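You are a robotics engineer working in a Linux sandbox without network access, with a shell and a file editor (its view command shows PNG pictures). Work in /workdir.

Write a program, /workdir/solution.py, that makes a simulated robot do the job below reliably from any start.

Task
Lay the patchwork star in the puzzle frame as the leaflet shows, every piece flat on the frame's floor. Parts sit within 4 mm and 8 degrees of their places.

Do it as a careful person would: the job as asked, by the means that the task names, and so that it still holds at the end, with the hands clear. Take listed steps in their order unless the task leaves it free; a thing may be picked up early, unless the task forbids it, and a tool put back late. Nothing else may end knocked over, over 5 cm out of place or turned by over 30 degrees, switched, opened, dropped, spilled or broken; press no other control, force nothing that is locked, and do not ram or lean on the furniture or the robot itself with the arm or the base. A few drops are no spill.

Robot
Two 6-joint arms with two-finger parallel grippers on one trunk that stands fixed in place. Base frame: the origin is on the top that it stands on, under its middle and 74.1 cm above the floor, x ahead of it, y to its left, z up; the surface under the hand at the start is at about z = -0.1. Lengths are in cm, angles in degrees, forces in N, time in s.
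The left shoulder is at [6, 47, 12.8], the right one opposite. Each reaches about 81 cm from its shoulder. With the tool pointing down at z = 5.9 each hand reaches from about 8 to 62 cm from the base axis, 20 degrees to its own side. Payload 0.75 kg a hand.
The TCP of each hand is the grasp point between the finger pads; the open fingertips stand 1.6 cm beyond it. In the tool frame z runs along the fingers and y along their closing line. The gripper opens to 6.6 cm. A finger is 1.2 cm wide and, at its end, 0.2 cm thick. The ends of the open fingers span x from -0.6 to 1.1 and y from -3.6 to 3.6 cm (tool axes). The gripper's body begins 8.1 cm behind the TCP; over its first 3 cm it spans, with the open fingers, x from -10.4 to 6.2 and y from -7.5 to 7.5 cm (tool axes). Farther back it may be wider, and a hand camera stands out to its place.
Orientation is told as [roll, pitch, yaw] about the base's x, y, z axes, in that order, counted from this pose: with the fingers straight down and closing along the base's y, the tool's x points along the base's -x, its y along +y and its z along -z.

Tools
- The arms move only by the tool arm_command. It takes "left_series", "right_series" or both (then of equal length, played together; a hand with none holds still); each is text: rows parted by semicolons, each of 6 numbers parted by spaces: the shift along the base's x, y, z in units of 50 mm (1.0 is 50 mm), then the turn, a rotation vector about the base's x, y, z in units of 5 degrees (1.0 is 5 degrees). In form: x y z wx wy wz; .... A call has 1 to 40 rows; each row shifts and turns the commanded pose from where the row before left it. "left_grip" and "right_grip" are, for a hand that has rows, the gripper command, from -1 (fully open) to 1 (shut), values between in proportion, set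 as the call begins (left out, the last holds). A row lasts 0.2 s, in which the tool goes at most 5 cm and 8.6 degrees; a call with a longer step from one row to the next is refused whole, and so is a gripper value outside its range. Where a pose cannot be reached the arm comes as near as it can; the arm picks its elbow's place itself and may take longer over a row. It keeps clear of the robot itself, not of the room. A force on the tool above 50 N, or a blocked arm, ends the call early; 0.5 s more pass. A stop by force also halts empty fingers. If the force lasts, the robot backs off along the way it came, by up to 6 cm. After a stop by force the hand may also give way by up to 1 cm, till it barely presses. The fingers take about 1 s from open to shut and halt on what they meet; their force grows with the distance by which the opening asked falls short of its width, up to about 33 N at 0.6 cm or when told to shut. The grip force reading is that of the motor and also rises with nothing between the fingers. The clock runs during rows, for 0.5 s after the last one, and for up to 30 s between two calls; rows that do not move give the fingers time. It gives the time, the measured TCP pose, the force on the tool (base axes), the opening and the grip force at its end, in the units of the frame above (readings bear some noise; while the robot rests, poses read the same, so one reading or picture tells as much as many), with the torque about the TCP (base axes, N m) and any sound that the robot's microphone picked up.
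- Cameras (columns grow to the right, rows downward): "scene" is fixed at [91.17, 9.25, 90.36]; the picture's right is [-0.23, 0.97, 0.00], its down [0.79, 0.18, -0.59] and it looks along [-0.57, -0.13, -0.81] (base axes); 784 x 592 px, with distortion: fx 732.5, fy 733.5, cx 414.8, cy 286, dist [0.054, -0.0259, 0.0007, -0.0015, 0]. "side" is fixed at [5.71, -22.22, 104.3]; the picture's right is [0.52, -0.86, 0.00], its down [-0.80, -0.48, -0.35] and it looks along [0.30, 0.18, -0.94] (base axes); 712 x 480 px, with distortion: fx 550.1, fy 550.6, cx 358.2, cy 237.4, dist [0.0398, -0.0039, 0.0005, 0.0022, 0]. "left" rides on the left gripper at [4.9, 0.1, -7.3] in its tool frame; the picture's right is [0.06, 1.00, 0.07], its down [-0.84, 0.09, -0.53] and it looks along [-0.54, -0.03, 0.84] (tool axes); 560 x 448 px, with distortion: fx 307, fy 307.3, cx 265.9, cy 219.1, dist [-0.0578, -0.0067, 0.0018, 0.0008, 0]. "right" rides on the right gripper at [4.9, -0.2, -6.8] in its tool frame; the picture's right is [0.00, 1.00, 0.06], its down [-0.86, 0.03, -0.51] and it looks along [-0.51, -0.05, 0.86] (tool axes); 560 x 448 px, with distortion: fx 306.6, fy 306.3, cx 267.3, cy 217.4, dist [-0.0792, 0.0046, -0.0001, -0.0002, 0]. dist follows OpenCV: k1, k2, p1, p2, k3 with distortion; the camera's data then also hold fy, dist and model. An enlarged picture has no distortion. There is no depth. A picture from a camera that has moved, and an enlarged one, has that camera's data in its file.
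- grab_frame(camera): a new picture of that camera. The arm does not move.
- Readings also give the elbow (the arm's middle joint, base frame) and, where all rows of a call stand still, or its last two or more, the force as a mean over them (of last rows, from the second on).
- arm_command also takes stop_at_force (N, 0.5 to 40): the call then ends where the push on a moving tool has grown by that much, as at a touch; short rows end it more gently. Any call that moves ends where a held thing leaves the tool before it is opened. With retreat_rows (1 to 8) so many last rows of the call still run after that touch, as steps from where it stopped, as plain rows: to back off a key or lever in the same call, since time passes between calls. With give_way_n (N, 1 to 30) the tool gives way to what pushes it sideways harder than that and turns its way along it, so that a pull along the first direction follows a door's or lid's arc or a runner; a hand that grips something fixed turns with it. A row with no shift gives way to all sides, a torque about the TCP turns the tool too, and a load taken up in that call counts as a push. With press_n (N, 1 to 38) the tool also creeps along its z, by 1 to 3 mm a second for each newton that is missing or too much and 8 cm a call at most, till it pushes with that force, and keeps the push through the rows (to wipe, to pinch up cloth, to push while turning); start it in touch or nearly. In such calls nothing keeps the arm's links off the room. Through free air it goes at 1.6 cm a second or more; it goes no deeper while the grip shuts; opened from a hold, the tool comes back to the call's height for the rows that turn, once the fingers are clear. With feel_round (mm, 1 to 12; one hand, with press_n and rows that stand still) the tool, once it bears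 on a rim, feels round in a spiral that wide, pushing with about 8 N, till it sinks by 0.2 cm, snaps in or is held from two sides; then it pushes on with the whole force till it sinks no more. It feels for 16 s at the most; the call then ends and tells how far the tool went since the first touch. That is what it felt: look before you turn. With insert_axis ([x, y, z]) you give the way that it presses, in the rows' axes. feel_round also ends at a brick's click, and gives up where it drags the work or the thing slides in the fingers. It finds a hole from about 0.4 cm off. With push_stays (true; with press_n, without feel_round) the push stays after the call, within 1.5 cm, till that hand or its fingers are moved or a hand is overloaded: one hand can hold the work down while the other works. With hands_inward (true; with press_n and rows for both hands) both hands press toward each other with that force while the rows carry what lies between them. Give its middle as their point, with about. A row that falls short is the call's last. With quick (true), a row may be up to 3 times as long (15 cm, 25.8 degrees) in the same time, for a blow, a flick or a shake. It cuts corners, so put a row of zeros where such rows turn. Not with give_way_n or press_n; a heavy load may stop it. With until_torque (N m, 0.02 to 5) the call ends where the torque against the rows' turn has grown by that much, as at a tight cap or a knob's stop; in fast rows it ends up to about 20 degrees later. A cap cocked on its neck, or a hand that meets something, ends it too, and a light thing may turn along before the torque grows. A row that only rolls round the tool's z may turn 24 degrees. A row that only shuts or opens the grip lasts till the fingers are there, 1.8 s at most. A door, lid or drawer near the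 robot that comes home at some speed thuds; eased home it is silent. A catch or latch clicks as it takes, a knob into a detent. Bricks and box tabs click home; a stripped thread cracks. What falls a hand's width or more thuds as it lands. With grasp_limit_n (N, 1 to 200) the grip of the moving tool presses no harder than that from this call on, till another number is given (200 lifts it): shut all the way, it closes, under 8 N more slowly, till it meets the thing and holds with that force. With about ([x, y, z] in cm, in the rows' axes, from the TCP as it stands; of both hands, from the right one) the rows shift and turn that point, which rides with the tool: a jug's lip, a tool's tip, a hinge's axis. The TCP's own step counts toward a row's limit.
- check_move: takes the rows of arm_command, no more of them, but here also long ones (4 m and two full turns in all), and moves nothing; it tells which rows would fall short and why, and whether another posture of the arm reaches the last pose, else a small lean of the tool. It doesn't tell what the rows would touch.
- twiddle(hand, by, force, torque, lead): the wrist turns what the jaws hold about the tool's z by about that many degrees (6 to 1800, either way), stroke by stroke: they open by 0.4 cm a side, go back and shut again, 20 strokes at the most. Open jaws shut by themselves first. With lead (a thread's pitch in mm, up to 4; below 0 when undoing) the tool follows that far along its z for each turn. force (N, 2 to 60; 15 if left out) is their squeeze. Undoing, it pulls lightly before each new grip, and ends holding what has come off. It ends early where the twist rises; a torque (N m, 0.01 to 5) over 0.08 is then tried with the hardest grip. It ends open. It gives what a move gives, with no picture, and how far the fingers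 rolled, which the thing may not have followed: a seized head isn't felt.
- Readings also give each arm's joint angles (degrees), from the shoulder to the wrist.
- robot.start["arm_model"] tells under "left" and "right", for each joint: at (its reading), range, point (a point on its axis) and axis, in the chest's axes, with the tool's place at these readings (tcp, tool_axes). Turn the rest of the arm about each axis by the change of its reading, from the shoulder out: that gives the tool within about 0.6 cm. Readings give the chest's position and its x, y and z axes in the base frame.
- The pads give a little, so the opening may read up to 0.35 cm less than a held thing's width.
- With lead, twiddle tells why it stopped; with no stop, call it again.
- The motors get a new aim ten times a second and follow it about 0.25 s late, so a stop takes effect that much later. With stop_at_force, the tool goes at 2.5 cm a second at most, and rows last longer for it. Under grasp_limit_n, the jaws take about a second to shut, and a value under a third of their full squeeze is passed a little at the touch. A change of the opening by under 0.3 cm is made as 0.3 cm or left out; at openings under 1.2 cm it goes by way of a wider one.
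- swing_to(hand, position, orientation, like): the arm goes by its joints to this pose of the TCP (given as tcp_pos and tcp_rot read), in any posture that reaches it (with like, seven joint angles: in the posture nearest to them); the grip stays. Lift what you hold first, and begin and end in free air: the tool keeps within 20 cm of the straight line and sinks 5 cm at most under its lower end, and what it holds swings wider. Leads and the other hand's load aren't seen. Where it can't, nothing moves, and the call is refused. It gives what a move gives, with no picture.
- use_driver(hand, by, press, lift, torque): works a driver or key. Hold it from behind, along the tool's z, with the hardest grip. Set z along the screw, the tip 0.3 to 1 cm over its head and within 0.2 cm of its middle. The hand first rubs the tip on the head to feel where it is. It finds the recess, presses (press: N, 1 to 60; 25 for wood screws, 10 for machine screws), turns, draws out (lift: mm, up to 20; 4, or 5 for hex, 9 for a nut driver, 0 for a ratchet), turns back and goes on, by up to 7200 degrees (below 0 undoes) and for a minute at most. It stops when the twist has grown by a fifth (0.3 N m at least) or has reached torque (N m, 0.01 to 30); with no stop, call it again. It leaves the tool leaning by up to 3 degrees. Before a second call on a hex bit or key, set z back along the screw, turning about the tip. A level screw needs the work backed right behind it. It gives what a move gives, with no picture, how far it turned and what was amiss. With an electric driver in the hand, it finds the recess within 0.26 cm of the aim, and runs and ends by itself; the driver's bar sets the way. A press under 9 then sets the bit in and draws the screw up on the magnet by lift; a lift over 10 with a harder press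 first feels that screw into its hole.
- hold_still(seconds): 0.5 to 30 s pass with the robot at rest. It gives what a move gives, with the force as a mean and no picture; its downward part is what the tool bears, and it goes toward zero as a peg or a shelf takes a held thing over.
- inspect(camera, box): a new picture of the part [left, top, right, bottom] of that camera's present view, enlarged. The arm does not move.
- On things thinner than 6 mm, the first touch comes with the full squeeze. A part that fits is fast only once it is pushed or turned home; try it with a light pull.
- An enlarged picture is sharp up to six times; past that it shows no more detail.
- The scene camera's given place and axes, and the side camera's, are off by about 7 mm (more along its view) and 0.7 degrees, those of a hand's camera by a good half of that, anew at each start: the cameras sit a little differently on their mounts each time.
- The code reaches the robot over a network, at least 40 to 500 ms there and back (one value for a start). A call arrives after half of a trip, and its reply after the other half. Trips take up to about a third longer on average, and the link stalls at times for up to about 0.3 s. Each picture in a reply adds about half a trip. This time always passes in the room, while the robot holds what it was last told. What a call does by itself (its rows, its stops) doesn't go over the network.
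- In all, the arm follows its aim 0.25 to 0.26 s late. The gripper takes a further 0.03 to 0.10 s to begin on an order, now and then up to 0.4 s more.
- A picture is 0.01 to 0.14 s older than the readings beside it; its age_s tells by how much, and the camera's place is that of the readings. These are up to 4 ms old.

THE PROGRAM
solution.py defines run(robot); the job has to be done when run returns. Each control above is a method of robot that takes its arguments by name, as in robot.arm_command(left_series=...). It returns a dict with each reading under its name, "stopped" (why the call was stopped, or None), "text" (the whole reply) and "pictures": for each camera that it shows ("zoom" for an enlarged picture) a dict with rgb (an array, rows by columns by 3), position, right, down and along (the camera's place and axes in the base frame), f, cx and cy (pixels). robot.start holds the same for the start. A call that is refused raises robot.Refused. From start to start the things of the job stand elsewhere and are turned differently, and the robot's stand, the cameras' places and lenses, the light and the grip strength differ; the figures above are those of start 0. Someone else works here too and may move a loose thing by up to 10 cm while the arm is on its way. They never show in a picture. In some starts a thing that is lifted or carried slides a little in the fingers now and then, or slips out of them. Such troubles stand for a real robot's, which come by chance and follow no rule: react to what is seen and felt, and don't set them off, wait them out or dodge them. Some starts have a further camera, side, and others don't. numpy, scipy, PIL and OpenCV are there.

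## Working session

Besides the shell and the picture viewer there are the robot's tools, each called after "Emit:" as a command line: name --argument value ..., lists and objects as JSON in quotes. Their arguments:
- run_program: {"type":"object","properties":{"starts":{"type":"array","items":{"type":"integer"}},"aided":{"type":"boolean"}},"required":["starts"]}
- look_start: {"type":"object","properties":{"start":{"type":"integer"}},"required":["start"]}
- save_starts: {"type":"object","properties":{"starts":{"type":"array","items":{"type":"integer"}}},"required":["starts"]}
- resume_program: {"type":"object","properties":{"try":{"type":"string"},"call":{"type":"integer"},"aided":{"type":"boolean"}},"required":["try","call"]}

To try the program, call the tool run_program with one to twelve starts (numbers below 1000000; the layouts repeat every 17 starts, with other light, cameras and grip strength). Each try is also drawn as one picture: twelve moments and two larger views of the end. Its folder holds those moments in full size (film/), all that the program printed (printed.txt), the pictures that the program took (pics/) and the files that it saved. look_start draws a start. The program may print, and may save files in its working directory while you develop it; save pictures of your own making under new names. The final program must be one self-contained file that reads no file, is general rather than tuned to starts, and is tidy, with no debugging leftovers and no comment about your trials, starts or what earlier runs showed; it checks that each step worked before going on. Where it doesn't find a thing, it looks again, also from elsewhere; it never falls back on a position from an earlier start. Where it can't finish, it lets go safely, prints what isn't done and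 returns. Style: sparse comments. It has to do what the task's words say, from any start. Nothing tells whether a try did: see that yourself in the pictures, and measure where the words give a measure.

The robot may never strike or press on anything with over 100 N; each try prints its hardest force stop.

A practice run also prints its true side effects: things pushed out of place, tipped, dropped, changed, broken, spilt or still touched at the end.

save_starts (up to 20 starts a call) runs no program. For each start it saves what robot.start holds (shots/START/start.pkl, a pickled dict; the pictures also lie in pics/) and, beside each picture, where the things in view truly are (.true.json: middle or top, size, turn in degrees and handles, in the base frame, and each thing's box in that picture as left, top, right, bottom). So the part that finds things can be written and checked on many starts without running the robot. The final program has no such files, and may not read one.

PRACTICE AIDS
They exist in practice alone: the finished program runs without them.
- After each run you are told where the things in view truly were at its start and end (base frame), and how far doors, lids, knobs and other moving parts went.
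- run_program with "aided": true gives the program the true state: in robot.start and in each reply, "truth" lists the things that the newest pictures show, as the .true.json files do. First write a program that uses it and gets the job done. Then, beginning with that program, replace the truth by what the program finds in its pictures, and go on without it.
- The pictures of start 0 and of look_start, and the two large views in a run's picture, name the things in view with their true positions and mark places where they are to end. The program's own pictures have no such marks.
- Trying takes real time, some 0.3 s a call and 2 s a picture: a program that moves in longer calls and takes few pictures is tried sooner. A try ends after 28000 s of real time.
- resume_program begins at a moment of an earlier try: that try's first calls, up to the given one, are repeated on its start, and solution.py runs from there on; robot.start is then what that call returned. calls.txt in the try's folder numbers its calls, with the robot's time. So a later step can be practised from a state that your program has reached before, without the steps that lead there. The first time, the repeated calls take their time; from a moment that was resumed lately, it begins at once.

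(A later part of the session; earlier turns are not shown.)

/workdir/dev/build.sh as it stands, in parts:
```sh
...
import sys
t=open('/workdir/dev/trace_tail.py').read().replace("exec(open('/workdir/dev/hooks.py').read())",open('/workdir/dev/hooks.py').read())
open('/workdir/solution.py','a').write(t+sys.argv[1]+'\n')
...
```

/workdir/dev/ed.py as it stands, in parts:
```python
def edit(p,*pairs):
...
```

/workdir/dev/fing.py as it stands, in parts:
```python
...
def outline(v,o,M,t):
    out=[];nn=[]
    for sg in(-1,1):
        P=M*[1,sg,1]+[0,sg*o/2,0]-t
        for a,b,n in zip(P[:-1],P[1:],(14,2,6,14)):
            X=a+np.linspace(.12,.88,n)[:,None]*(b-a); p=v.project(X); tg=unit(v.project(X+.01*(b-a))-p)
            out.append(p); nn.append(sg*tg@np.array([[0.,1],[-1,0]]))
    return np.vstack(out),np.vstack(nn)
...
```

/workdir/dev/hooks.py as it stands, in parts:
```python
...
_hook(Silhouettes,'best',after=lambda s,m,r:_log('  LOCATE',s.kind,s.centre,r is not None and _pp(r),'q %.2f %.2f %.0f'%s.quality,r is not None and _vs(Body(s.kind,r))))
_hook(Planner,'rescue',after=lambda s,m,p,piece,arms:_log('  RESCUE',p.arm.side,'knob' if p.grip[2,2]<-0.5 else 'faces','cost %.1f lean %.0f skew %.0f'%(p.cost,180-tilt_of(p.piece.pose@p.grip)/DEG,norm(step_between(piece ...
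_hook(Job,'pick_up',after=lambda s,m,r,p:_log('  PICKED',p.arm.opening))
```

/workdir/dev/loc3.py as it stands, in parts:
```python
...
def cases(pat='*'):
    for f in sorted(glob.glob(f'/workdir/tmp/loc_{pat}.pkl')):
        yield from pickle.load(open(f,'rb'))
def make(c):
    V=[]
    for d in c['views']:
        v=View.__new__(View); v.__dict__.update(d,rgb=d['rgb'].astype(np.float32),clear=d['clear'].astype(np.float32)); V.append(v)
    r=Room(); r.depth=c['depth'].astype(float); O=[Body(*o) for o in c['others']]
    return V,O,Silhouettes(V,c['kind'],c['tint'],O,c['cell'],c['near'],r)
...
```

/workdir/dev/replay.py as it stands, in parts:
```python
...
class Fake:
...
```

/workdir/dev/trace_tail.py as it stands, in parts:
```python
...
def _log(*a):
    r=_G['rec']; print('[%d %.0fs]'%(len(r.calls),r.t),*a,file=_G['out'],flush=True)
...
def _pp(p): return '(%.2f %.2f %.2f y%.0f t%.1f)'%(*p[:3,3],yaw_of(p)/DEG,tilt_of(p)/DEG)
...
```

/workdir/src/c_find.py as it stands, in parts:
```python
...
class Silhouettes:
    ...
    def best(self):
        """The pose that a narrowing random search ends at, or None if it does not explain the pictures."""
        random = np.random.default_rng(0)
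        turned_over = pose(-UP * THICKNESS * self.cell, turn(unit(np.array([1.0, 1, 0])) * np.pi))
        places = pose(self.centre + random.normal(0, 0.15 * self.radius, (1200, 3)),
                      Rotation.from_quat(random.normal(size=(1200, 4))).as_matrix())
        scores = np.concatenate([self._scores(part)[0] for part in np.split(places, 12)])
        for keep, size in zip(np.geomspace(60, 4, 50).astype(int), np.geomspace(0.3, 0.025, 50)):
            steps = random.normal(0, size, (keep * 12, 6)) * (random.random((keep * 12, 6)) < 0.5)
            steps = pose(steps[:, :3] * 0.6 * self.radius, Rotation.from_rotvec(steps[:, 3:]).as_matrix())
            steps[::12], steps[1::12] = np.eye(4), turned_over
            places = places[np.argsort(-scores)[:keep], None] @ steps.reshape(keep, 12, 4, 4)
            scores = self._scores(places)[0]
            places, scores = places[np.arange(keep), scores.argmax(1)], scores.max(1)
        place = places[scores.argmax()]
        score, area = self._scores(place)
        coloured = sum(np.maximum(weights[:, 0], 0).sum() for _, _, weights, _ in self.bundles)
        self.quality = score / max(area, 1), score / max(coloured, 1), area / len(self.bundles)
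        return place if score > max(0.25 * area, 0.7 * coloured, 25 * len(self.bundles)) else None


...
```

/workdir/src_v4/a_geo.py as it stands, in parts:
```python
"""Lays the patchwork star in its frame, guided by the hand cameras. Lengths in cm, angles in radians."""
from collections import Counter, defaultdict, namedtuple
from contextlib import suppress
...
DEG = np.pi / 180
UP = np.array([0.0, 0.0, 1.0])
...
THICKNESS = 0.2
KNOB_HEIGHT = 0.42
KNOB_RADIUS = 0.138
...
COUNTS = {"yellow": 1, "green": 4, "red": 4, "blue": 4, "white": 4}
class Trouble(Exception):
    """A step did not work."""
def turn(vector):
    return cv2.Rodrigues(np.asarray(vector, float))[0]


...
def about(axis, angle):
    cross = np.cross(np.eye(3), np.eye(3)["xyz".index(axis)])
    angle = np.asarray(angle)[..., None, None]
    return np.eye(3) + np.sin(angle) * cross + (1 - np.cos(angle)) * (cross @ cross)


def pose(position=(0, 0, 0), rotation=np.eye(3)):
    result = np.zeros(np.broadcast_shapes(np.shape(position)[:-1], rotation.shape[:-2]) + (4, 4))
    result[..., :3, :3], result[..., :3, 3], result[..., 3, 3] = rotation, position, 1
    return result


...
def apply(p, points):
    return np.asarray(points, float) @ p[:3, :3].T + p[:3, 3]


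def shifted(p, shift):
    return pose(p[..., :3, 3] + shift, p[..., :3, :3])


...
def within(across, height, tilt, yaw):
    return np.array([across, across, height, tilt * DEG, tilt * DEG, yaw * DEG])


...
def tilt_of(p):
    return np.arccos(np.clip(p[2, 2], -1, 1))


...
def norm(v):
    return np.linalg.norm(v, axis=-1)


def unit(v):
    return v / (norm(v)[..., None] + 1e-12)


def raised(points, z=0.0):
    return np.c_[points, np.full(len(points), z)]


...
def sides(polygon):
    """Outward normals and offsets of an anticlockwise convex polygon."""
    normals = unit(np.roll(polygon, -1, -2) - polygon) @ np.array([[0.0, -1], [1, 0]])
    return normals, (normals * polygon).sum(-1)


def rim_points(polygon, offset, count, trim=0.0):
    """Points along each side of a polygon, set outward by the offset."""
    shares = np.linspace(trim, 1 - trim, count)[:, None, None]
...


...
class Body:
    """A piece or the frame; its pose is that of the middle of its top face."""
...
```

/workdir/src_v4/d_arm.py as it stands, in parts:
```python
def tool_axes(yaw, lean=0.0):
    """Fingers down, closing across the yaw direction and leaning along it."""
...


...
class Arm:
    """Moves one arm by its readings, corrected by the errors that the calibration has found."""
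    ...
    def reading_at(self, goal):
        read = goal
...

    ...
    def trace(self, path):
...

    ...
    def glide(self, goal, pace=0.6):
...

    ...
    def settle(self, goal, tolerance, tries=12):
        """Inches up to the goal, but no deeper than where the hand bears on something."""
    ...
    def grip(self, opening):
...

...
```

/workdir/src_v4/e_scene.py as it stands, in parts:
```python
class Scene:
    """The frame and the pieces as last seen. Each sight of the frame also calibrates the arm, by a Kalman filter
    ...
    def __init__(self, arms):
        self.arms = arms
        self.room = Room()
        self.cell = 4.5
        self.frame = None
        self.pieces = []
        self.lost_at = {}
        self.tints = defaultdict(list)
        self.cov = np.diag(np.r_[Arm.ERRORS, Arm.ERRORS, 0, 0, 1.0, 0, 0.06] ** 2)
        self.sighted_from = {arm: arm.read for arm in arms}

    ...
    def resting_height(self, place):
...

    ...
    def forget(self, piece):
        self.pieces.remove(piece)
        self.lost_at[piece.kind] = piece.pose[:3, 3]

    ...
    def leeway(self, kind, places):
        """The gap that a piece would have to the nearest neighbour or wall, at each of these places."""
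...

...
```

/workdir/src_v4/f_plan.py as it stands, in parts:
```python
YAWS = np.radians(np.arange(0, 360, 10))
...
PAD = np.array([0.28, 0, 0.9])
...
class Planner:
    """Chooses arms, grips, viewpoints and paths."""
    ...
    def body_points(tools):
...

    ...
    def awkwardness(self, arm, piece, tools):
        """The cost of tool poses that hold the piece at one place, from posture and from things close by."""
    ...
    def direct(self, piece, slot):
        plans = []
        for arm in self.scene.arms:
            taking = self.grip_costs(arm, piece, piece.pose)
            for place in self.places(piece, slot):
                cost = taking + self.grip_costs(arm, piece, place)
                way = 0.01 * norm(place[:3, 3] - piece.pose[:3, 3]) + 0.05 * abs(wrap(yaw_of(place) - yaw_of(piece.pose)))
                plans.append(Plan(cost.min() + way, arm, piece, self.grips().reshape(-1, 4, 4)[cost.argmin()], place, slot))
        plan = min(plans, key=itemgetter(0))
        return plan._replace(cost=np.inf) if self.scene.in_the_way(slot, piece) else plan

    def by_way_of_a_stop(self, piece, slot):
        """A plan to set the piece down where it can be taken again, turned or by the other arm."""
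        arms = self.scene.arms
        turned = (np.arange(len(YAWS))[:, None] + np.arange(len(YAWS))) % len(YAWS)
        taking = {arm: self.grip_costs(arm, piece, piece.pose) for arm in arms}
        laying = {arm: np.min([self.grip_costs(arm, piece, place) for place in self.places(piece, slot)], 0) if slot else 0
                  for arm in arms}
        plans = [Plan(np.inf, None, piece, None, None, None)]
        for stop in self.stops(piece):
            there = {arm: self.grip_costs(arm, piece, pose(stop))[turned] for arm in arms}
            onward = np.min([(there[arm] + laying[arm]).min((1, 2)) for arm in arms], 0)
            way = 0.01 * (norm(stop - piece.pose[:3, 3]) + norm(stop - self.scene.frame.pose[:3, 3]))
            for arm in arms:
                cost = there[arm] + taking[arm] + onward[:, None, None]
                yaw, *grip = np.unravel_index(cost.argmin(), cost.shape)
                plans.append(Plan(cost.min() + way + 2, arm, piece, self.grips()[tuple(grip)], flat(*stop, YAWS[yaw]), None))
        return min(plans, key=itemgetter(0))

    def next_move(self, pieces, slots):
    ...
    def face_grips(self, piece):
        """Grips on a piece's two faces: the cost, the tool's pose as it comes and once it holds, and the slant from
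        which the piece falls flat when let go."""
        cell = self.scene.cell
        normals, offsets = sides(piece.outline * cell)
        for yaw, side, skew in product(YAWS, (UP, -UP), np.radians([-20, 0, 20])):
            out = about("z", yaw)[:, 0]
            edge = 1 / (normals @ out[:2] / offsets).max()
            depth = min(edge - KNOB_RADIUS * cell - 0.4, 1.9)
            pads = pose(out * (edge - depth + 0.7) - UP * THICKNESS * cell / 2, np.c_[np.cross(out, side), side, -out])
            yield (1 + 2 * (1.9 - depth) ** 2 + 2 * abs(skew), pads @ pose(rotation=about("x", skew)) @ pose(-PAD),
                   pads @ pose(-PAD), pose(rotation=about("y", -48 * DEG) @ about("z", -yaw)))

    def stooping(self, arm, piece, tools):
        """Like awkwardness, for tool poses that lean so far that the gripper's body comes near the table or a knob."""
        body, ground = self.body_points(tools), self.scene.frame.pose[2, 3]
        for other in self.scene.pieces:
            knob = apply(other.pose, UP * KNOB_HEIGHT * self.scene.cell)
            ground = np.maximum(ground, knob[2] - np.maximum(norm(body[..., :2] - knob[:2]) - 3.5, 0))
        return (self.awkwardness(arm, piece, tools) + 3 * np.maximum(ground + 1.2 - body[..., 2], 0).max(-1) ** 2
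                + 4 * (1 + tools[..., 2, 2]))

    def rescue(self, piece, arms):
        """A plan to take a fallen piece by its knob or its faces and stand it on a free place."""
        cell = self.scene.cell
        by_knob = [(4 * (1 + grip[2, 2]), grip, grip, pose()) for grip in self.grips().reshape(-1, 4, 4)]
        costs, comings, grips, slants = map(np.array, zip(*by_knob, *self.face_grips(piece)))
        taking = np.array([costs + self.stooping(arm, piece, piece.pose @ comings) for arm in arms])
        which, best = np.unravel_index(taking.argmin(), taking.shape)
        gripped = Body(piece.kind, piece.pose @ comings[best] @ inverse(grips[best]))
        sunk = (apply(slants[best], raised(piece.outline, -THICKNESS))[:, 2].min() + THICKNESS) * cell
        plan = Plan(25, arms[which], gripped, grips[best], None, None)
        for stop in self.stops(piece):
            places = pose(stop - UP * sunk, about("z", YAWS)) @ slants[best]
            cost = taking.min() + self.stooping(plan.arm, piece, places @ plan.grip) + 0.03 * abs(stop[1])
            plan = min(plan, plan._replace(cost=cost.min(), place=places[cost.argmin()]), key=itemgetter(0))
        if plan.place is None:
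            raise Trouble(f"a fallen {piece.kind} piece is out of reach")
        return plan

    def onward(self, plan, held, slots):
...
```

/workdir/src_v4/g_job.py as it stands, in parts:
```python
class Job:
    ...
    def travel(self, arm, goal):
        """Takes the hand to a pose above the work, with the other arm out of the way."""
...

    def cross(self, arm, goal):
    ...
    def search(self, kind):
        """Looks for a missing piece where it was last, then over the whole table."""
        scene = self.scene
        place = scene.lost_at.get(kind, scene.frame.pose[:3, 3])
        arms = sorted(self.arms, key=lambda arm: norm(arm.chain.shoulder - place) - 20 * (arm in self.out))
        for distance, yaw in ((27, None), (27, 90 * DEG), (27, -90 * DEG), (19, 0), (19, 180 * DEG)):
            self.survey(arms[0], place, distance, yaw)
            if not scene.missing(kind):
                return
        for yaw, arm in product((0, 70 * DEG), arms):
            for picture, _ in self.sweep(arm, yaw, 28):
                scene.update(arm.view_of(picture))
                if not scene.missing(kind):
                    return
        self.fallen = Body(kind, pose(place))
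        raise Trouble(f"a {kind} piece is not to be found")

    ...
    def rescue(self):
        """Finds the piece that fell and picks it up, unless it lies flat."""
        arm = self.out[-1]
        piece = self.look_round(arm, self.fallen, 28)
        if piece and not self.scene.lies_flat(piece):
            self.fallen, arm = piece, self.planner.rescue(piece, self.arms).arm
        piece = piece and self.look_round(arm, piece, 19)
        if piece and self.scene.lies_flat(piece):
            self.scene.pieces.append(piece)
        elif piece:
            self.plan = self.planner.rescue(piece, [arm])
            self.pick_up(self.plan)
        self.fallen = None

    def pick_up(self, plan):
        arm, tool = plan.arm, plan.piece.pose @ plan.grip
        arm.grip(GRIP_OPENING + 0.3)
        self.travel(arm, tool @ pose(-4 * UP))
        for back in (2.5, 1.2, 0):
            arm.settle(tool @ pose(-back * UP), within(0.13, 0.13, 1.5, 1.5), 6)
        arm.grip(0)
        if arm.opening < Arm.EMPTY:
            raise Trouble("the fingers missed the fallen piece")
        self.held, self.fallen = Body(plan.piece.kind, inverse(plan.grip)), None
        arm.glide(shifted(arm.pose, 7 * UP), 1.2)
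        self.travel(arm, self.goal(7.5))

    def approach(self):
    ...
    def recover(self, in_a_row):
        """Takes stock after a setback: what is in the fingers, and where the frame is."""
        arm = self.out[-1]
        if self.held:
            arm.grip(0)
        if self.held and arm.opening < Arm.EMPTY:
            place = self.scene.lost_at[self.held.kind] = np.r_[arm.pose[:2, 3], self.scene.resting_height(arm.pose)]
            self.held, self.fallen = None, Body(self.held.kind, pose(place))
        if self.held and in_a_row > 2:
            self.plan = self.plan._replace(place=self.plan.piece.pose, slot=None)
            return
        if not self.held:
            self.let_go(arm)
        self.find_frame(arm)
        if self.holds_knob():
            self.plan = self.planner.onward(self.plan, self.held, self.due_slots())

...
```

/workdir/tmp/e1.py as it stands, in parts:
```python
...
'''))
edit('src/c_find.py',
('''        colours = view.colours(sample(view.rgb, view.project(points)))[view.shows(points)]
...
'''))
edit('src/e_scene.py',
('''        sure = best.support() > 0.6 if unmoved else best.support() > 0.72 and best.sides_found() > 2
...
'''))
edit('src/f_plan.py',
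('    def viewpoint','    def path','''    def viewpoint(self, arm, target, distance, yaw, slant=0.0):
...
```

View /workdir/tmp/a.png

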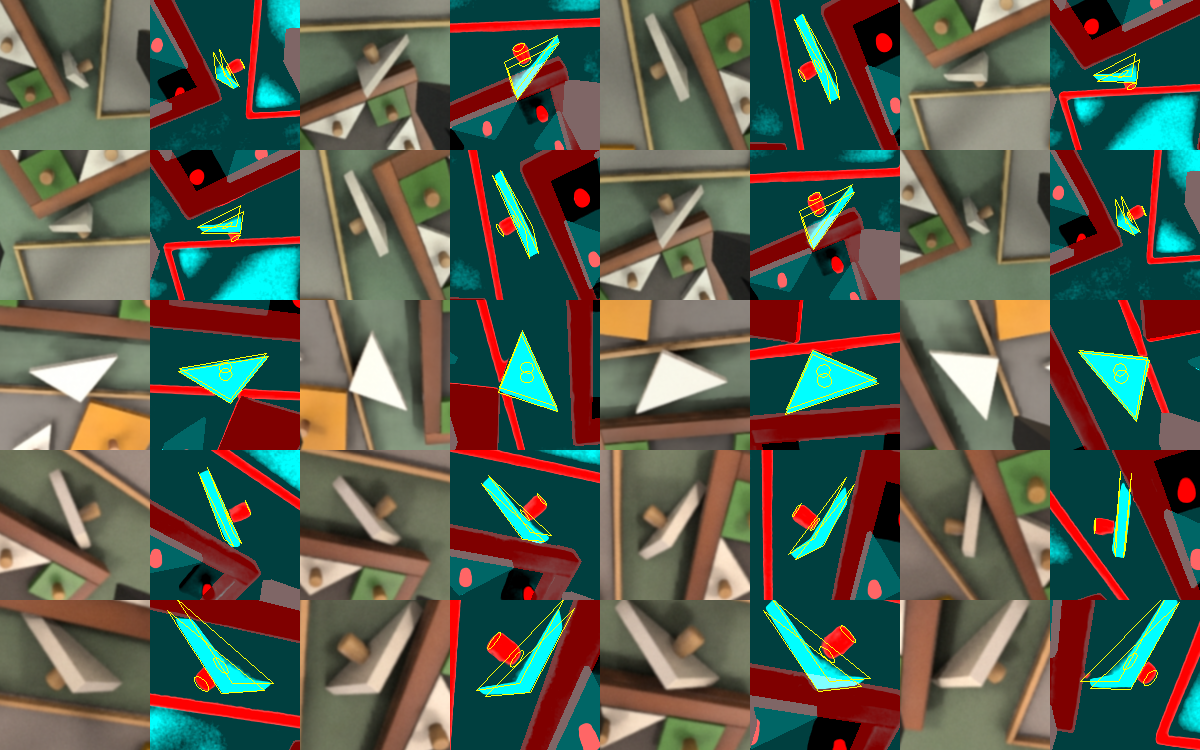

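```bash
cd /workdir/dev && grep -h "LOCATE" ../runs/020_start*/trace.txt | grep -v white | grep -o "\(False\|)\) q [0-9. -]*" | sort -k3 -n | head -12 | tr '\n' ';'; cat > e_.py <<'E'
from ed import edit
edit('src/a_geo.py',('Counter, defaultdict, namedtuple','Counter, defaultdict, deque, namedtuple'))
edit('src/c_find.py',('max(0.25 * area,','max(0.28 * area,'))
edit('src/e_scene.py',
('self.lost_at = {}','self.lost_at = {kind: deque(maxlen=2) for kind in COUNTS}'),
('self.lost_at[piece.kind] = piece.pose[:3, 3]','self.lost_at[piece.kind].appendleft(piece.pose[:3, 3])'))
edit('src/f_plan.py',
('''        normals, offsets = sides(piece.outline * cell)
        for yaw, side, skew''','    def stooping','''        for normal, offset in zip(*sides(piece.outline)):
            far = piece.outline[piece.outline @ normal < 0].mean(0) * cell
            depth = min(norm(far) - KNOB_RADIUS * cell - 0.4, 1.9)
            point, yaw = np.r_[far - unit(far) * (depth - 0.7), -THICKNESS * cell / 2], np.arctan2(*-normal[::-1])
            slant = pose(rotation=about("y", -min(np.arctan2(offset, 0.17) - 12 * DEG, 55 * DEG)) @ about("z", -yaw))
            for aside, skew, side in product(np.radians([-30, -15, 0, 15, 30]), np.radians([-20, 0, 20]), (UP, -UP)):
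                out = about("z", yaw + aside)[:, 0]
                pads = pose(point, np.c_[np.cross(out, side), side, -out])
                yield (1 + 2 * (1.9 - depth) ** 2 + 2 * abs(skew) + 6 * abs(aside),
                       pads @ pose(rotation=about("x", skew)) @ pose(-PAD), pads @ pose(-PAD), slant)

'''),
('''        """A plan to take a fallen piece by its knob or its faces and stand it on a free place."""''','''        """A plan to take a fallen piece by its knob or its faces and stand it on a free place, if there is a way."""'''),
('''        if plan.place is None:
            raise Trouble(f"a fallen {piece.kind} piece is out of reach")
        return plan
''','''        return plan

    def toppling(self, piece, arm):
        """The way of the shut fingers that pull over a piece which stands on its knob."""
        cell = self.scene.cell
        foot = apply(piece.pose, UP * KNOB_HEIGHT * cell)
        points = apply(piece.pose, raised(rim_points(piece.outline * 0.65, 0, 3), -THICKNESS) * cell)
        levers = (points - foot) * (1, 1, 0)
        room = self.scene.leeway("green", pose(points + 1.5 * unit(levers)))
        best = np.argmax(2 * points[:, 2] + np.clip(room, -2, 1) - np.abs(norm(levers) - 2.2))
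        out = unit(levers[best])
        pivot = foot + out * KNOB_RADIUS * cell
        tips = np.array([turn(np.cross(UP, out) * angle) @ (points[best] - 0.35 * UP - pivot)
                         for angle in np.radians(np.arange(0, 46, 3))])
        tools = pose(pivot + tips[tips[:, 2] > min(1.1, tips[0, 2] - 0.3)], tool_axes(YAWS[:, None])) @ pose(-PAD - 0.7 * UP)
        costs = self.awkwardness(arm, piece, tools).max(1)
        if costs.min() > 25:
            raise Trouble(f"a fallen {piece.kind} piece is out of reach")
        return tools[costs.argmin()]
'''))
edit('src/g_job.py',
('place = scene.lost_at.get(kind, scene.frame.pose[:3, 3])','place = next(iter(scene.lost_at[kind]), scene.frame.pose[:3, 3])'),
('''        self.fallen = Body(kind, pose(place))
        raise''','''        scene.lost_at[kind].rotate()
        self.fallen = Body(kind, pose(place))
        raise'''),
('''            self.plan = self.planner.rescue(piece, [arm])
            self.pick_up(self.plan)
        self.fallen = None
''','''            self.plan = self.planner.rescue(piece, [arm])
            if self.plan.place is None:
                if tilt_of(piece.pose) > 120 * DEG:
                    self.topple(arm, piece)
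                raise Trouble(f"a fallen {piece.kind} piece offers no grip")
            self.pick_up(self.plan)
        self.fallen = None

    def topple(self, arm, piece):
        way = self.planner.toppling(piece, arm)
        arm.grip(0)
        self.travel(arm, shifted(way[0], 3 * UP))
        for height in (1, 0):
            arm.settle(shifted(way[0], height * UP), within(0.2, 0.13, 3, 5), 5)
        arm.trace([arm.reading_at(tool) for tool in way])
        arm.glide(shifted(arm.pose, 4 * UP))
'''),
('''            place = self.scene.lost_at[self.held.kind] = np.r_[arm.pose[:2, 3], self.scene.resting_height(arm.pose)]
''','''            place = np.r_[arm.pose[:2, 3], self.scene.resting_height(arm.pose)]
            self.scene.lost_at[self.held.kind].appendleft(place)
'''))
edit('dev/hooks.py',("'->',_pp(p.place)))\n_hook(Job,'pick_up'","'->',p.place is not None and _pp(p.place)))\n_hook(Job,'topple',after=lambda s,m,r,arm,p:_log('  TOPPLED',p.kind))\n_hook(Job,'pick_up'"))
E
python e_.py && ./build.sh final && cat > plan3.py <<'E'
from loc3 import *
from replay import Fake
import time
last=None
for c in cases():
    key=(c['run'],c['kind'],tuple((c['near'][:2]/4).round()))
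    if key==last: continue
    last=key
    V,O,s=make(c); P=s.best()
    if P is None or tilt_of(P)<25*DEG: continue
    f=Fake(c['run']); arms=[Arm(f,'left'),Arm(f,'right')]; sc=Scene(arms); sc.frame,sc.pieces,sc.cell=O[0],O[1:],c['cell']; sc.room.depth=c['depth'].astype(float); sc.room.table=(sc.room.grid.points[...,0]<22)&(sc.room.grid.points[...,0]>8)
    pl=Planner(sc); b=Body(c['kind'],P); p=pl.rescue(b,arms)
    print(c['run'][4:],c['call'],c['kind'],'tilt %.0f'%(tilt_of(P)/DEG),p.arm.side,'knob' if p.grip[2,2]<-0.5 else 'faces','cost %.1f lean %.0f'%(p.cost,180-tilt_of(p.piece.pose@p.grip)/DEG),end=' ')
    if p.place is None: w=pl.toppling(b,p.arm); t=(w@pose(PAD+0.7*UP))[:,:3,3]-[*P[:2,3],sc.table_z]; print('topple',len(w),t[0],t[-1])
    else: print('release lean %.0f body %.1f'%(180-tilt_of(p.place@p.grip)/DEG,pl.body_points(p.place@p.grip)[:,2].min()-sc.table_z))
E
python plan3.py
```

```text
False q 0.22 1.03 124 ;) q 0.28 0.99 122 ;) q 0.30 1.08 155 ;) q 0.36 1.01 248 ;) q 0.38 1.08 118 ;) q 0.38 1.29 119 ;) q 0.39 1.00 231 ;) q 0.39 1.29 119 ;) q 0.40 1.06 122 ;) q 0.41 1.01 230 ;) q 0.41 1.04 208 ;) q 0.41 1.07 129 ;1766 solution.py
start18 801 blue tilt 88 left faces cost 6.3 lean 2 release lean 40 body 4.8
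start18 809 blue tilt 89 left faces cost 6.6 lean 1 release lean 40 body 4.8
start18 846 blue tilt 117 left faces cost 5.9 lean 15 release lean 42 body 3.8
start18 854 blue tilt 115 left faces cost 5.4 lean 16 release lean 42 body 3.8
start18 889 blue tilt 115 left faces cost 5.7 lean 14 release lean 42 body 3.8
start18 897 blue tilt 117 left faces cost 5.3 lean 15 release lean 42 body 3.8
start18 928 blue tilt 116 left faces cost 21.2 lean 27 release lean 48 body 1.1
start18 936 blue tilt 116 left faces cost 21.3 lean 28 release lean 48 body 1.1
start18 968 blue tilt 115 right faces cost 6.0 lean 13 release lean 42 body 3.8
start18 976 blue tilt 116 left faces cost 5.9 lean 15 release lean 42 body 3.8
start18 1008 blue tilt 115 left faces cost 5.0 lean 13 release lean 42 body 3.8
start18 1016 blue tilt 116 left faces cost 4.8 lean 14 release lean 42 body 3.8
start18 1045 blue tilt 116 left faces cost 21.3 lean 27 release lean 48 body 1.1
start18 1053 blue tilt 117 left faces cost 21.4 lean 28 release lean 48 body 1.1
start18 1082 blue tilt 116 left faces cost 6.7 lean 15 release lean 42 body 3.8
start18 1090 blue tilt 117 left faces cost 6.8 lean 16 release lean 42 body 3.8
start18 1124 blue tilt 116 left faces cost 21.1 lean 27 release lean 48 body 1.1
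start18 1132 blue tilt 115 left faces cost 6.7 lean 15 release lean 42 body 3.8
start18 1171 blue tilt 115 left faces cost 5.2 lean 14 release lean 42 body 3.8
start18 1179 blue tilt 116 left faces cost 5.0 lean 15 release lean 42 body 3.8
start18 1212 blue tilt 115 left faces cost 5.9 lean 13 release lean 42 body 3.8
start18 1220 blue tilt 117 left faces cost 5.9 lean 15 release lean 42 body 3.8
start18 1253 blue tilt 115 left faces cost 6.7 lean 15 release lean 42 body 3.8
start18 1261 blue tilt 116 left faces cost 6.3 lean 14 release lean 42 body 3.8
start18 1296 blue tilt 115 right faces cost 6.5 lean 14 release lean 42 body 3.8
start18 1304 blue tilt 117 right faces cost 6.4 lean 15 release lean 42 body 3.8
start18 1342 blue tilt 117 left faces cost 4.8 lean 15 release lean 42 body 3.8
start18 1350 blue tilt 116 left faces cost 4.7 lean 15 release lean 42 body 3.8
start18 1379 blue tilt 116 left faces cost 5.3 lean 14 release lean 42 body 3.8
start18 1387 blue tilt 117 left faces cost 5.3 lean 15 release lean 42 body 3.8
start18 1416 blue tilt 115 left faces cost 6.7 lean 15 release lean 42 body 3.8
start18 1424 blue tilt 116 left faces cost 6.7 lean 15 release lean 42 body 3.8
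start18 1457 blue tilt 116 left faces cost 6.3 lean 15 release lean 42 body 3.8
start18 1465 blue tilt 116 left faces cost 6.0 lean 16 release lean 42 body 3.8
start18 1498 blue tilt 115 left faces cost 6.7 lean 15 release lean 42 body 3.8
start18 1506 blue tilt 116 left faces cost 6.3 lean 15 release lean 42 body 3.8
start20 187 green tilt 132 left faces cost 4.1 lean 22 release lean 35 body 7.8
start20 195 green tilt 131 left faces cost 4.0 lean 21 release lean 35 body 7.8
start20 515 white tilt 88 right faces cost 2.1 lean 2 release lean 35 body 7.2
start21 478 white tilt 178 right faces cost 25.0 lean 68 topple 16 [1.46 0.05 2.64] [2.92 0.17 1.36]
start22 823 blue tilt 88 left faces cost 5.0 lean 2 release lean 48 body 4.0
start22 834 blue tilt 91 left faces cost 5.0 lean 1 release lean 48 body 4.0
start23 134 green tilt 174 right faces cost 25.0 lean 64 topple 10 [-1.91 -0.77  2.25] [-2.67 -1.03  1.28]
start24 407 white tilt 92 left faces cost 2.4 lean 10 release lean 39 body 4.9
start24 418 white tilt 92 left faces cost 2.4 lean 9 release lean 39 body 4.9
start24 705 red tilt 178 left faces cost 25.0 lean 70 topple 12 [1.86 0.86 2.86] [2.81 1.27 1.68]
start25 88 green tilt 106 left faces cost 2.7 lean 16 release lean 35 body 6.7
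start25 96 green tilt 107 left faces cost 2.7 lean 17 release lean 35 body 6.7
start25 565 white tilt 87 right faces cost 2.0 lean 4 release lean 39 body 5.2
start25 573 white tilt 91 right faces cost 2.0 lean 1 release lean 39 body 5.2
```

```bash
cd /workdir/dev && cat > e_.py <<'E'
from ed import edit
edit('src/c_find.py',('max(0.28 * area, 0.7 * coloured,','max(0.2 * area, 0.75 * coloured,'))
edit('src/f_plan.py',
('''        sunk = (apply(slants[best], raised(piece.outline, -THICKNESS))[:, 2].min() + THICKNESS) * cell
''','''        lift = max(-(apply(slants[best], raised(piece.outline, -THICKNESS))[:, 2].min() + THICKNESS) * cell - 0.25, 0)
'''),('pose(stop - UP * sunk,','pose(stop + UP * lift,'))
E
python e_.py && ./build.sh dev "$(cat faults.py)" && cat summ.py
```

```text
1890 solution.py
import sys,glob,re,pickle,numpy as np
for d in sorted(glob.glob(f'/workdir/runs/{sys.argv[1]}*')):
    L=open(d+'/trace.txt').read().splitlines(); T=[l for l in L if ' TAKE ' in l]
    s,c=pickle.load(open(d+'/rec.pkl','rb')); F=[(max(np.linalg.norm(x[2][a+'_wrist_force']) for a in('left','right')),i+1) for i,x in enumerate(c) if isinstance(x[2],dict) and 'left_wrist_force' in x[2]]
    sup=lambda k:min([(float(re.search(r'all ([\d.]+)',l)[1]),l[1:l.index(' ')]) for l in L if f']   {k} ' in l] or [0])
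    print('==',d.split('/')[-1],'takes',len(T),'relays',sum('slot None' in l for l in T),'maxcost',max([float(re.search(r'cost ([\d.]+)',l)[1]) for l in T] or [0]),'F %.0f@%d'%max(F),'minsup',sup('piece'),sup('inhand'),sup('frame'),*[l[l.index('first'):] for l in L if 's] cell' in l],L[-1])
    for l in L:
        if re.search(r'\] +(TROUBLE|SEARCH|GONE|NEW|Traceback|FAULT|LOCATE|RESCUE|PICKED)',l): print('  ',l[:125])
        if 'INSPECT' in l: print('  ',l[:l.index('[',5)],'max',max([float(x) for x in re.findall(r'\d\.\d',l[l.index('[',5):])]),*[x[x.index('HOLE'):] for x in L if 'HOLE' in x])
```

Emit:
run_program --starts '[18,20,21,23,24,25]' --aided true

```text
start 18: the program ran to its end; ended at 2000 s after 1002 calls; force stops 0; side effects: none; picture: runs/021_start18/film.png
truly, at the start (base frame, cm): puzzle frame middle [41.1, 4.3, 0.4], turned 107.0 degrees; large square middle [47.8, -20.0, 1.2], turned 6.0 degrees; red triangle middle [27.5, 25.2, 1.2], turned 170.0 degrees; red triangle middle [35.0, 36.1, 1.2], turned 71.0 degrees; red triangle middle [45.6, 26.0, 1.2], turned 171.0 degrees; red triangle middle [48.9, -33.7, 1.2], turned 78.0 degrees; blue triangle middle [21.6, 41.1, 1.2], turned 31.0 degrees; blue triangle middle [35.7, 43.1, 1.2], turned -92.0 degrees; blue triangle middle [42.3, 35.4, 1.2], turned -123.0 degrees; blue triangle middle [34.0, 29.1, 1.2], turned 43.0 degrees; large triangle middle [30.9, -18.5, 1.2], turned -58.0 degrees; large triangle middle [29.5, -34.3, 1.2], turned 160.0 degrees; large triangle middle [36.5, -20.8, 1.2], turned -38.0 degrees; large triangle middle [35.9, -33.1, 1.2], turned 152.0 degrees; small square middle [26.0, 33.1, 1.2], turned -179.0 degrees; small square middle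 [43.0, -34.8, 1.2], turned 167.0 degrees
truly, at the end (base frame, cm): puzzle frame middle [40.2, 4.4, 0.4], turned 106.0 degrees; large square middle [47.8, -20.0, 1.2], turned 6.0 degrees; red triangle middle [34.6, 0.5, 2.0], turned 106.0 degrees; red triangle middle [36.2, 10.0, 2.0], turned 17.0 degrees; red triangle middle [45.7, 8.4, 2.0], turned -74.0 degrees; red triangle middle [44.1, -1.2, 2.0], turned -163.0 degrees; blue triangle middle [21.6, 41.1, 1.2], turned 31.0 degrees; blue triangle middle [43.8, 19.8, 0.7], turned -79.0 degrees; blue triangle middle [33.3, 4.8, 2.0], turned -164.0 degrees; blue triangle middle [34.0, 29.1, 1.2], turned 43.0 degrees; large triangle middle [42.3, -3.8, 2.0], turned -119.0 degrees; large triangle middle [48.3, 6.8, 2.0], turned -29.0 degrees; large triangle middle [37.9, 12.6, 2.0], turned 61.0 degrees; large triangle middle [32.0, 2.0, 2.0], turned 151.0 degrees; small square middle [32.2, 8.8, 2.0], turned -164.0 degrees; small square middle [35.8, -3.5, 2.0], turned -164.0 degrees
Not finished: the fingers did not get round the knob. Pieces not in place: {'blue': 3, 'yellow': 1}.
truth max [356.87  14.47   0.   175.  ]

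start 20: the program ran to its end; ended at 2425 s after 1171 calls; force stops 0; side effects: none; picture: runs/021_start20/film.png
truly, at the start (base frame, cm): puzzle frame middle [26.4, 1.2, 0.3], turned -151.0 degrees; large square middle [41.6, -21.0, 1.1], turned 91.0 degrees; blue triangle middle [44.3, 19.7, 1.1], turned -85.0 degrees; blue triangle middle [36.4, 37.2, 1.1], turned 91.0 degrees; blue triangle middle [44.9, 27.1, 1.1], turned 116.0 degrees; blue triangle middle [44.0, -31.4, 1.1], turned -126.0 degrees; red triangle middle [28.9, 40.2, 1.1], turned 159.0 degrees; red triangle middle [28.9, 25.3, 1.1], turned 76.0 degrees; red triangle middle [38.0, 31.8, 1.1], turned 0.0 degrees; red triangle middle [42.4, -37.2, 1.1], turned 86.0 degrees; large triangle middle [22.4, -25.2, 1.1], turned 164.0 degrees; large triangle middle [12.0, -32.1, 0.6], turned 132.0 degrees; large triangle middle [29.9, -21.9, 1.1], turned 127.0 degrees; large triangle middle [32.5, -36.9, 1.1], turned -76.0 degrees; small square middle [28.4, 31.8, 1.1], turned -165.0 degrees; small square middle [35.7, 24.6, 1.1], turned 68.0 degrees
truly, at the end (base frame, cm): puzzle frame middle [26.1, 1.1, 0.3], turned -151.0 degrees; large square middle [26.0, 1.1, 1.9], turned 119.0 degrees; blue triangle middle [30.7, 6.1, 1.9], turned -61.0 degrees; blue triangle middle [21.5, -3.6, 1.9], turned 119.0 degrees; blue triangle middle [31.0, -3.4, 1.9], turned -153.0 degrees; blue triangle middle [21.2, 5.7, 1.9], turned 28.0 degrees; red triangle middle [19.5, 0.0, 1.9], turned -151.0 degrees; red triangle middle [25.1, 7.7, 1.9], turned 119.0 degrees; red triangle middle [32.7, 2.4, 1.9], turned 29.0 degrees; red triangle middle [27.2, -5.5, 1.9], turned -61.0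 degrees; large triangle middle [18.7, -2.8, 1.9], turned 164.0 degrees; large triangle middle [33.5, 5.2, 1.9], turned -16.0 degrees; large triangle middle [30.2, -6.2, 1.9], turned -107.0 degrees; large triangle middle [22.1, 8.6, 1.9], turned 74.0 degrees; small square middle [17.5, 3.7, 1.9], turned -151.0 degrees; small square middle [34.8, -1.4, 1.9], turned 119.0 degrees
The star is laid.
truth max [2.31 0.46 0.   2.  ]

start 21: the program ran to its end; ended at 2170 s after 1054 calls; force stops 0; side effects: none; picture: runs/021_start21/film.png
truly, at the start (base frame, cm): puzzle frame middle [35.9, 0.0, 0.7], turned -86.0 degrees; large square middle [43.6, -23.1, 1.5], turned 81.0 degrees; red triangle middle [23.4, 34.7, 1.5], turned -57.0 degrees; red triangle middle [47.7, -34.6, 1.5], turned -76.0 degrees; red triangle middle [43.2, 19.3, 1.5], turned -131.0 degrees; red triangle middle [48.8, -37.2, 1.5], turned 110.0 degrees; blue triangle middle [28.5, 20.1, 1.5], turned 4.0 degrees; blue triangle middle [33.7, 39.2, 1.5], turned 11.0 degrees; blue triangle middle [34.0, 31.8, 1.5], turned 44.0 degrees; blue triangle middle [42.0, 31.3, 1.5], turned 41.0 degrees; large triangle middle [13.3, -21.1, 1.0], turned 144.0 degrees; large triangle middle [26.2, -40.3, 1.5], turned 144.0 degrees; large triangle middle [36.3, -25.9, 1.5], turned -43.0 degrees; large triangle middle [34.0, -40.2, 1.5], turned -170.0 degrees; small square middle [10.2, 12.9, 1.0], turned -70.0 degrees; small square middle [32.4, 22.8, 1.5], turned 59.0 degrees
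truly, at the end (base frame, cm): puzzle frame middle [35.5, -0.2, 0.7], turned -87.0 degrees; large square middle [35.6, -0.2, 2.3], turned 94.0 degrees; red triangle middle [32.9, 6.4, 2.3], turned 3.0 degrees; red triangle middle [28.9, -2.8, 2.3], turned 94.0 degrees; red triangle middle [42.1, 2.4, 2.3], turned -86.0 degrees; red triangle middle [38.2, -6.7, 2.3], turned -177.0 degrees; blue triangle middle [33.7, -6.9, 2.3], turned -87.0 degrees; blue triangle middle [42.3, -2.1, 2.3], turned 3.0 degrees; blue triangle middle [28.6, 1.7, 2.3], turned -178.0 degrees; blue triangle middle [37.5, 6.7, 2.3], turned 93.0 degrees; large triangle middle [44.3, 0.2, 2.3], turned -42.0 degrees; large triangle middle [26.7, -0.6, 2.3], turned 138.0 degrees; large triangle middle [36.2, -9.0, 2.3], turned -132.0 degrees; large triangle middle [34.9, 8.7, 2.3], turned 48.0 degrees; small square middle [29.2, -7.2, 2.3], turned 3.0 degrees; small square middle [28.5, 6.2, 2.3], turned 93.0 degrees
The star is laid.
truth max [2.52 0.22 0.   1.  ]

start 23: the program ran to its end; ended at 2561 s after 1255 calls; force stops 0; side effects: none; picture: runs/021_start23/film.png
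truly, at the start (base frame, cm): puzzle frame middle [36.7, -7.5, 0.3], turned -79.0 degrees; large square middle [38.8, -32.4, 1.0], turned -146.0 degrees; red triangle middle [15.3, 20.1, 0.6], turned 82.0 degrees; red triangle middle [44.7, 16.3, 1.0], turned 94.0 degrees; red triangle middle [39.3, 33.1, 1.0], turned -170.0 degrees; red triangle middle [38.6, -47.7, 1.0], turned 98.0 degrees; blue triangle middle [29.1, 16.8, 1.0], turned 77.0 degrees; blue triangle middle [38.2, 26.4, 1.0], turned -81.0 degrees; blue triangle middle [45.1, 22.8, 1.0], turned 20.0 degrees; blue triangle middle [40.6, -42.7, 1.0], turned 173.0 degrees; large triangle middle [24.3, -29.9, 1.0], turned -32.0 degrees; large triangle middle [22.1, -42.2, 1.0], turned -65.0 degrees; large triangle middle [28.4, -30.1, 1.0], turned 164.0 degrees; large triangle middle [27.2, -40.0, 1.0], turned 96.0 degrees; small square middle [30.4, 23.2, 1.0], turned 177.0 degrees; small square middle [38.9, 16.5, 1.0], turned 52.0 degrees
truly, at the end (base frame, cm): puzzle frame middle [35.8, -6.6, 0.3], turned -80.0 degrees; large square middle [35.8, -6.6, 1.9], turned -171.0 degrees; red triangle middle [39.1, -12.8, 1.9], turned -170.0 degrees; red triangle middle [32.4, -0.4, 1.9], turned 9.0 degrees; red triangle middle [42.0, -3.2, 1.9], turned -80.0 degrees; red triangle middle [29.7, -10.0, 1.9], turned 100.0 degrees; blue triangle middle [28.9, -5.7, 1.9], turned -171.0 degrees; blue triangle middle [34.6, -13.6, 1.9], turned -81.0 degrees; blue triangle middle [36.7, 0.3, 1.9], turned 99.0 degrees; blue triangle middle [42.8, -7.8, 1.9], turned 9.0 degrees; large triangle middle [44.5, -5.1, 1.9], turned -35.0 degrees; large triangle middle [34.1, 2.1, 1.9], turned 55.0 degrees;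 large triangle middle [37.2, -15.3, 1.9], turned -125.0 degrees; large triangle middle [27.1, -8.3, 1.9], turned 145.0 degrees; small square middle [28.1, -1.2, 1.9], turned -170.0 degrees; small square middle [41.2, 1.1, 1.9], turned 10.0 degrees
The star is laid.
truth max [1.95 0.22 0.   1.  ]

start 24: the program ran to its end; ended at 2406 s after 999 calls; force stops 0; side effects: none; picture: runs/021_start24/film.png
truly, at the start (base frame, cm): puzzle frame middle [25.9, 6.8, 0.5], turned 8.0 degrees; large square middle [43.8, -24.5, 1.2], turned 66.0 degrees; red triangle middle [39.8, 28.3, 1.2], turned 25.0 degrees; red triangle middle [39.4, 35.7, 1.2], turned 177.0 degrees; red triangle middle [33.0, 45.8, 1.2], turned 45.0 degrees; red triangle middle [36.4, -38.3, 1.2], turned 67.0 degrees; blue triangle middle [26.5, 44.3, 1.2], turned 100.0 degrees; blue triangle middle [25.1, 29.3, 1.2], turned -177.0 degrees; blue triangle middle [31.7, -34.7, 1.2], turned -176.0 degrees; blue triangle middle [32.6, 36.3, 1.2], turned 117.0 degrees; large triangle middle [27.2, -16.4, 1.2], turned -28.0 degrees; large triangle middle [20.1, -26.8, 1.2], turned 143.0 degrees; large triangle middle [32.1, -20.0, 1.2], turned 114.0 degrees; large triangle middle [26.2, -29.4, 1.2], turned 113.0 degrees; small square middle [27.2, 36.0, 1.2], turned -96.0 degrees; small square middle [32.9, 30.2, 1.2], turned 22.0 degrees
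truly, at the end (base frame, cm): puzzle frame middle [25.6, 6.4, 0.5], turned 8.0 degrees; large square middle [25.7, 6.3, 2.1], turned 99.0 degrees; red triangle middle [31.9, 9.5, 2.1], turned -82.0 degrees; red triangle middle [28.8, 0.2, 2.1], turned -172.0 degrees; red triangle middle [22.5, 12.6, 2.1], turned 7.0 degrees; red triangle middle [19.4, 3.5, 2.1], turned 98.0 degrees; blue triangle middle [26.9, 13.2, 2.1], turned 98.0 degrees; blue triangle middle [18.8, 7.8, 2.1], turned -173.0 degrees; blue triangle middle [24.3, -0.5, 2.1], turned -82.0 degrees; blue triangle middle [32.5, 5.1, 2.1], turned 8.0 degrees; large triangle middle [26.8, -2.2, 2.1], turned -127.0 degrees; large triangle middle [17.0, 5.3, 2.1], turned 143.0 degrees; large triangle middle [24.4, 15.0, 2.1], turned 53.0 degrees; large triangle middle [34.3, 7.5, 2.1], turned -37.0 degrees; small square middle [18.2, 12.0, 2.1], turned -82.0 degrees; small square middle [31.2, 13.8, 2.1], turned 98.0 degrees
The star is laid.
truth max [1.92 0.87 0.   1.  ]

start 25: the program ran to its end; ended at 2518 s after 1246 calls; force stops 0; side effects: none; picture: runs/021_start25/film.png
truly, at the start (base frame, cm): puzzle frame middle [37.0, 8.6, 1.1], turned -94.0 degrees; large square middle [44.6, -18.7, 1.9], turned 91.0 degrees; red triangle middle [25.5, 27.5, 1.9], turned 87.0 degrees; red triangle middle [35.9, 34.6, 1.9], turned -159.0 degrees; red triangle middle [43.5, 30.0, 1.9], turned -6.0 degrees; red triangle middle [48.1, -35.4, 1.9], turned 85.0 degrees; blue triangle middle [26.6, 47.5, 1.9], turned 42.0 degrees; blue triangle middle [36.6, 46.0, 1.9], turned -158.0 degrees; blue triangle middle [44.0, 35.4, 1.9], turned -23.0 degrees; blue triangle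 middle [48.1, -30.0, 1.9], turned -128.0 degrees; large triangle middle [15.9, -17.0, 1.4], turned -12.0 degrees; large triangle middle [10.4, -28.2, 1.4], turned -4.0 degrees; large triangle middle [36.5, -20.5, 1.9], turned -42.0 degrees; large triangle middle [32.8, -31.7, 1.9], turned -174.0 degrees; small square middle [26.1, 38.4, 1.9], turned 83.0 degrees; small square middle [34.3, 30.5, 1.9], turned 177.0 degrees
truly, at the end (base frame, cm): puzzle frame middle [36.1, 7.9, 1.1], turned -93.0 degrees; large square middle [36.2, 7.8, 2.9], turned 176.0 degrees; red triangle middle [34.0, 15.3, 2.9], turned -3.0 degrees; red triangle middle [38.2, 0.6, 2.9], turned 177.0 degrees; red triangle middle [43.5, 10.0, 2.9], turned -94.0 degrees; red triangle middle [28.8, 6.0, 2.9], turned 87.0 degrees; blue triangle middle [39.0, 15.1, 2.9], turned 86.0 degrees; blue triangle middle [29.0, 10.9, 2.9], turned 176.0 degrees; blue triangle middle [43.3, 5.2, 2.9], turned -3.0 degrees; blue triangle middle [33.2, 0.8, 2.9], turned -93.0 degrees; large triangle middle [36.7, 17.5, 2.9], turned 42.0 degrees; large triangle middle [45.7, 7.5, 2.9], turned -48.0 degrees; large triangle middle [35.7, -1.6, 2.9], turned -138.0 degrees; large triangle middle [26.6, 8.5, 2.9], turned 132.0 degrees; small square middle [42.9, 0.3, 2.9], turned -93.0 degrees; small square middle [29.4, 15.6, 2.9], turned -93.0 degrees
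The star is laid.
truth max [2.32 1.42 0.   1.  ]
```

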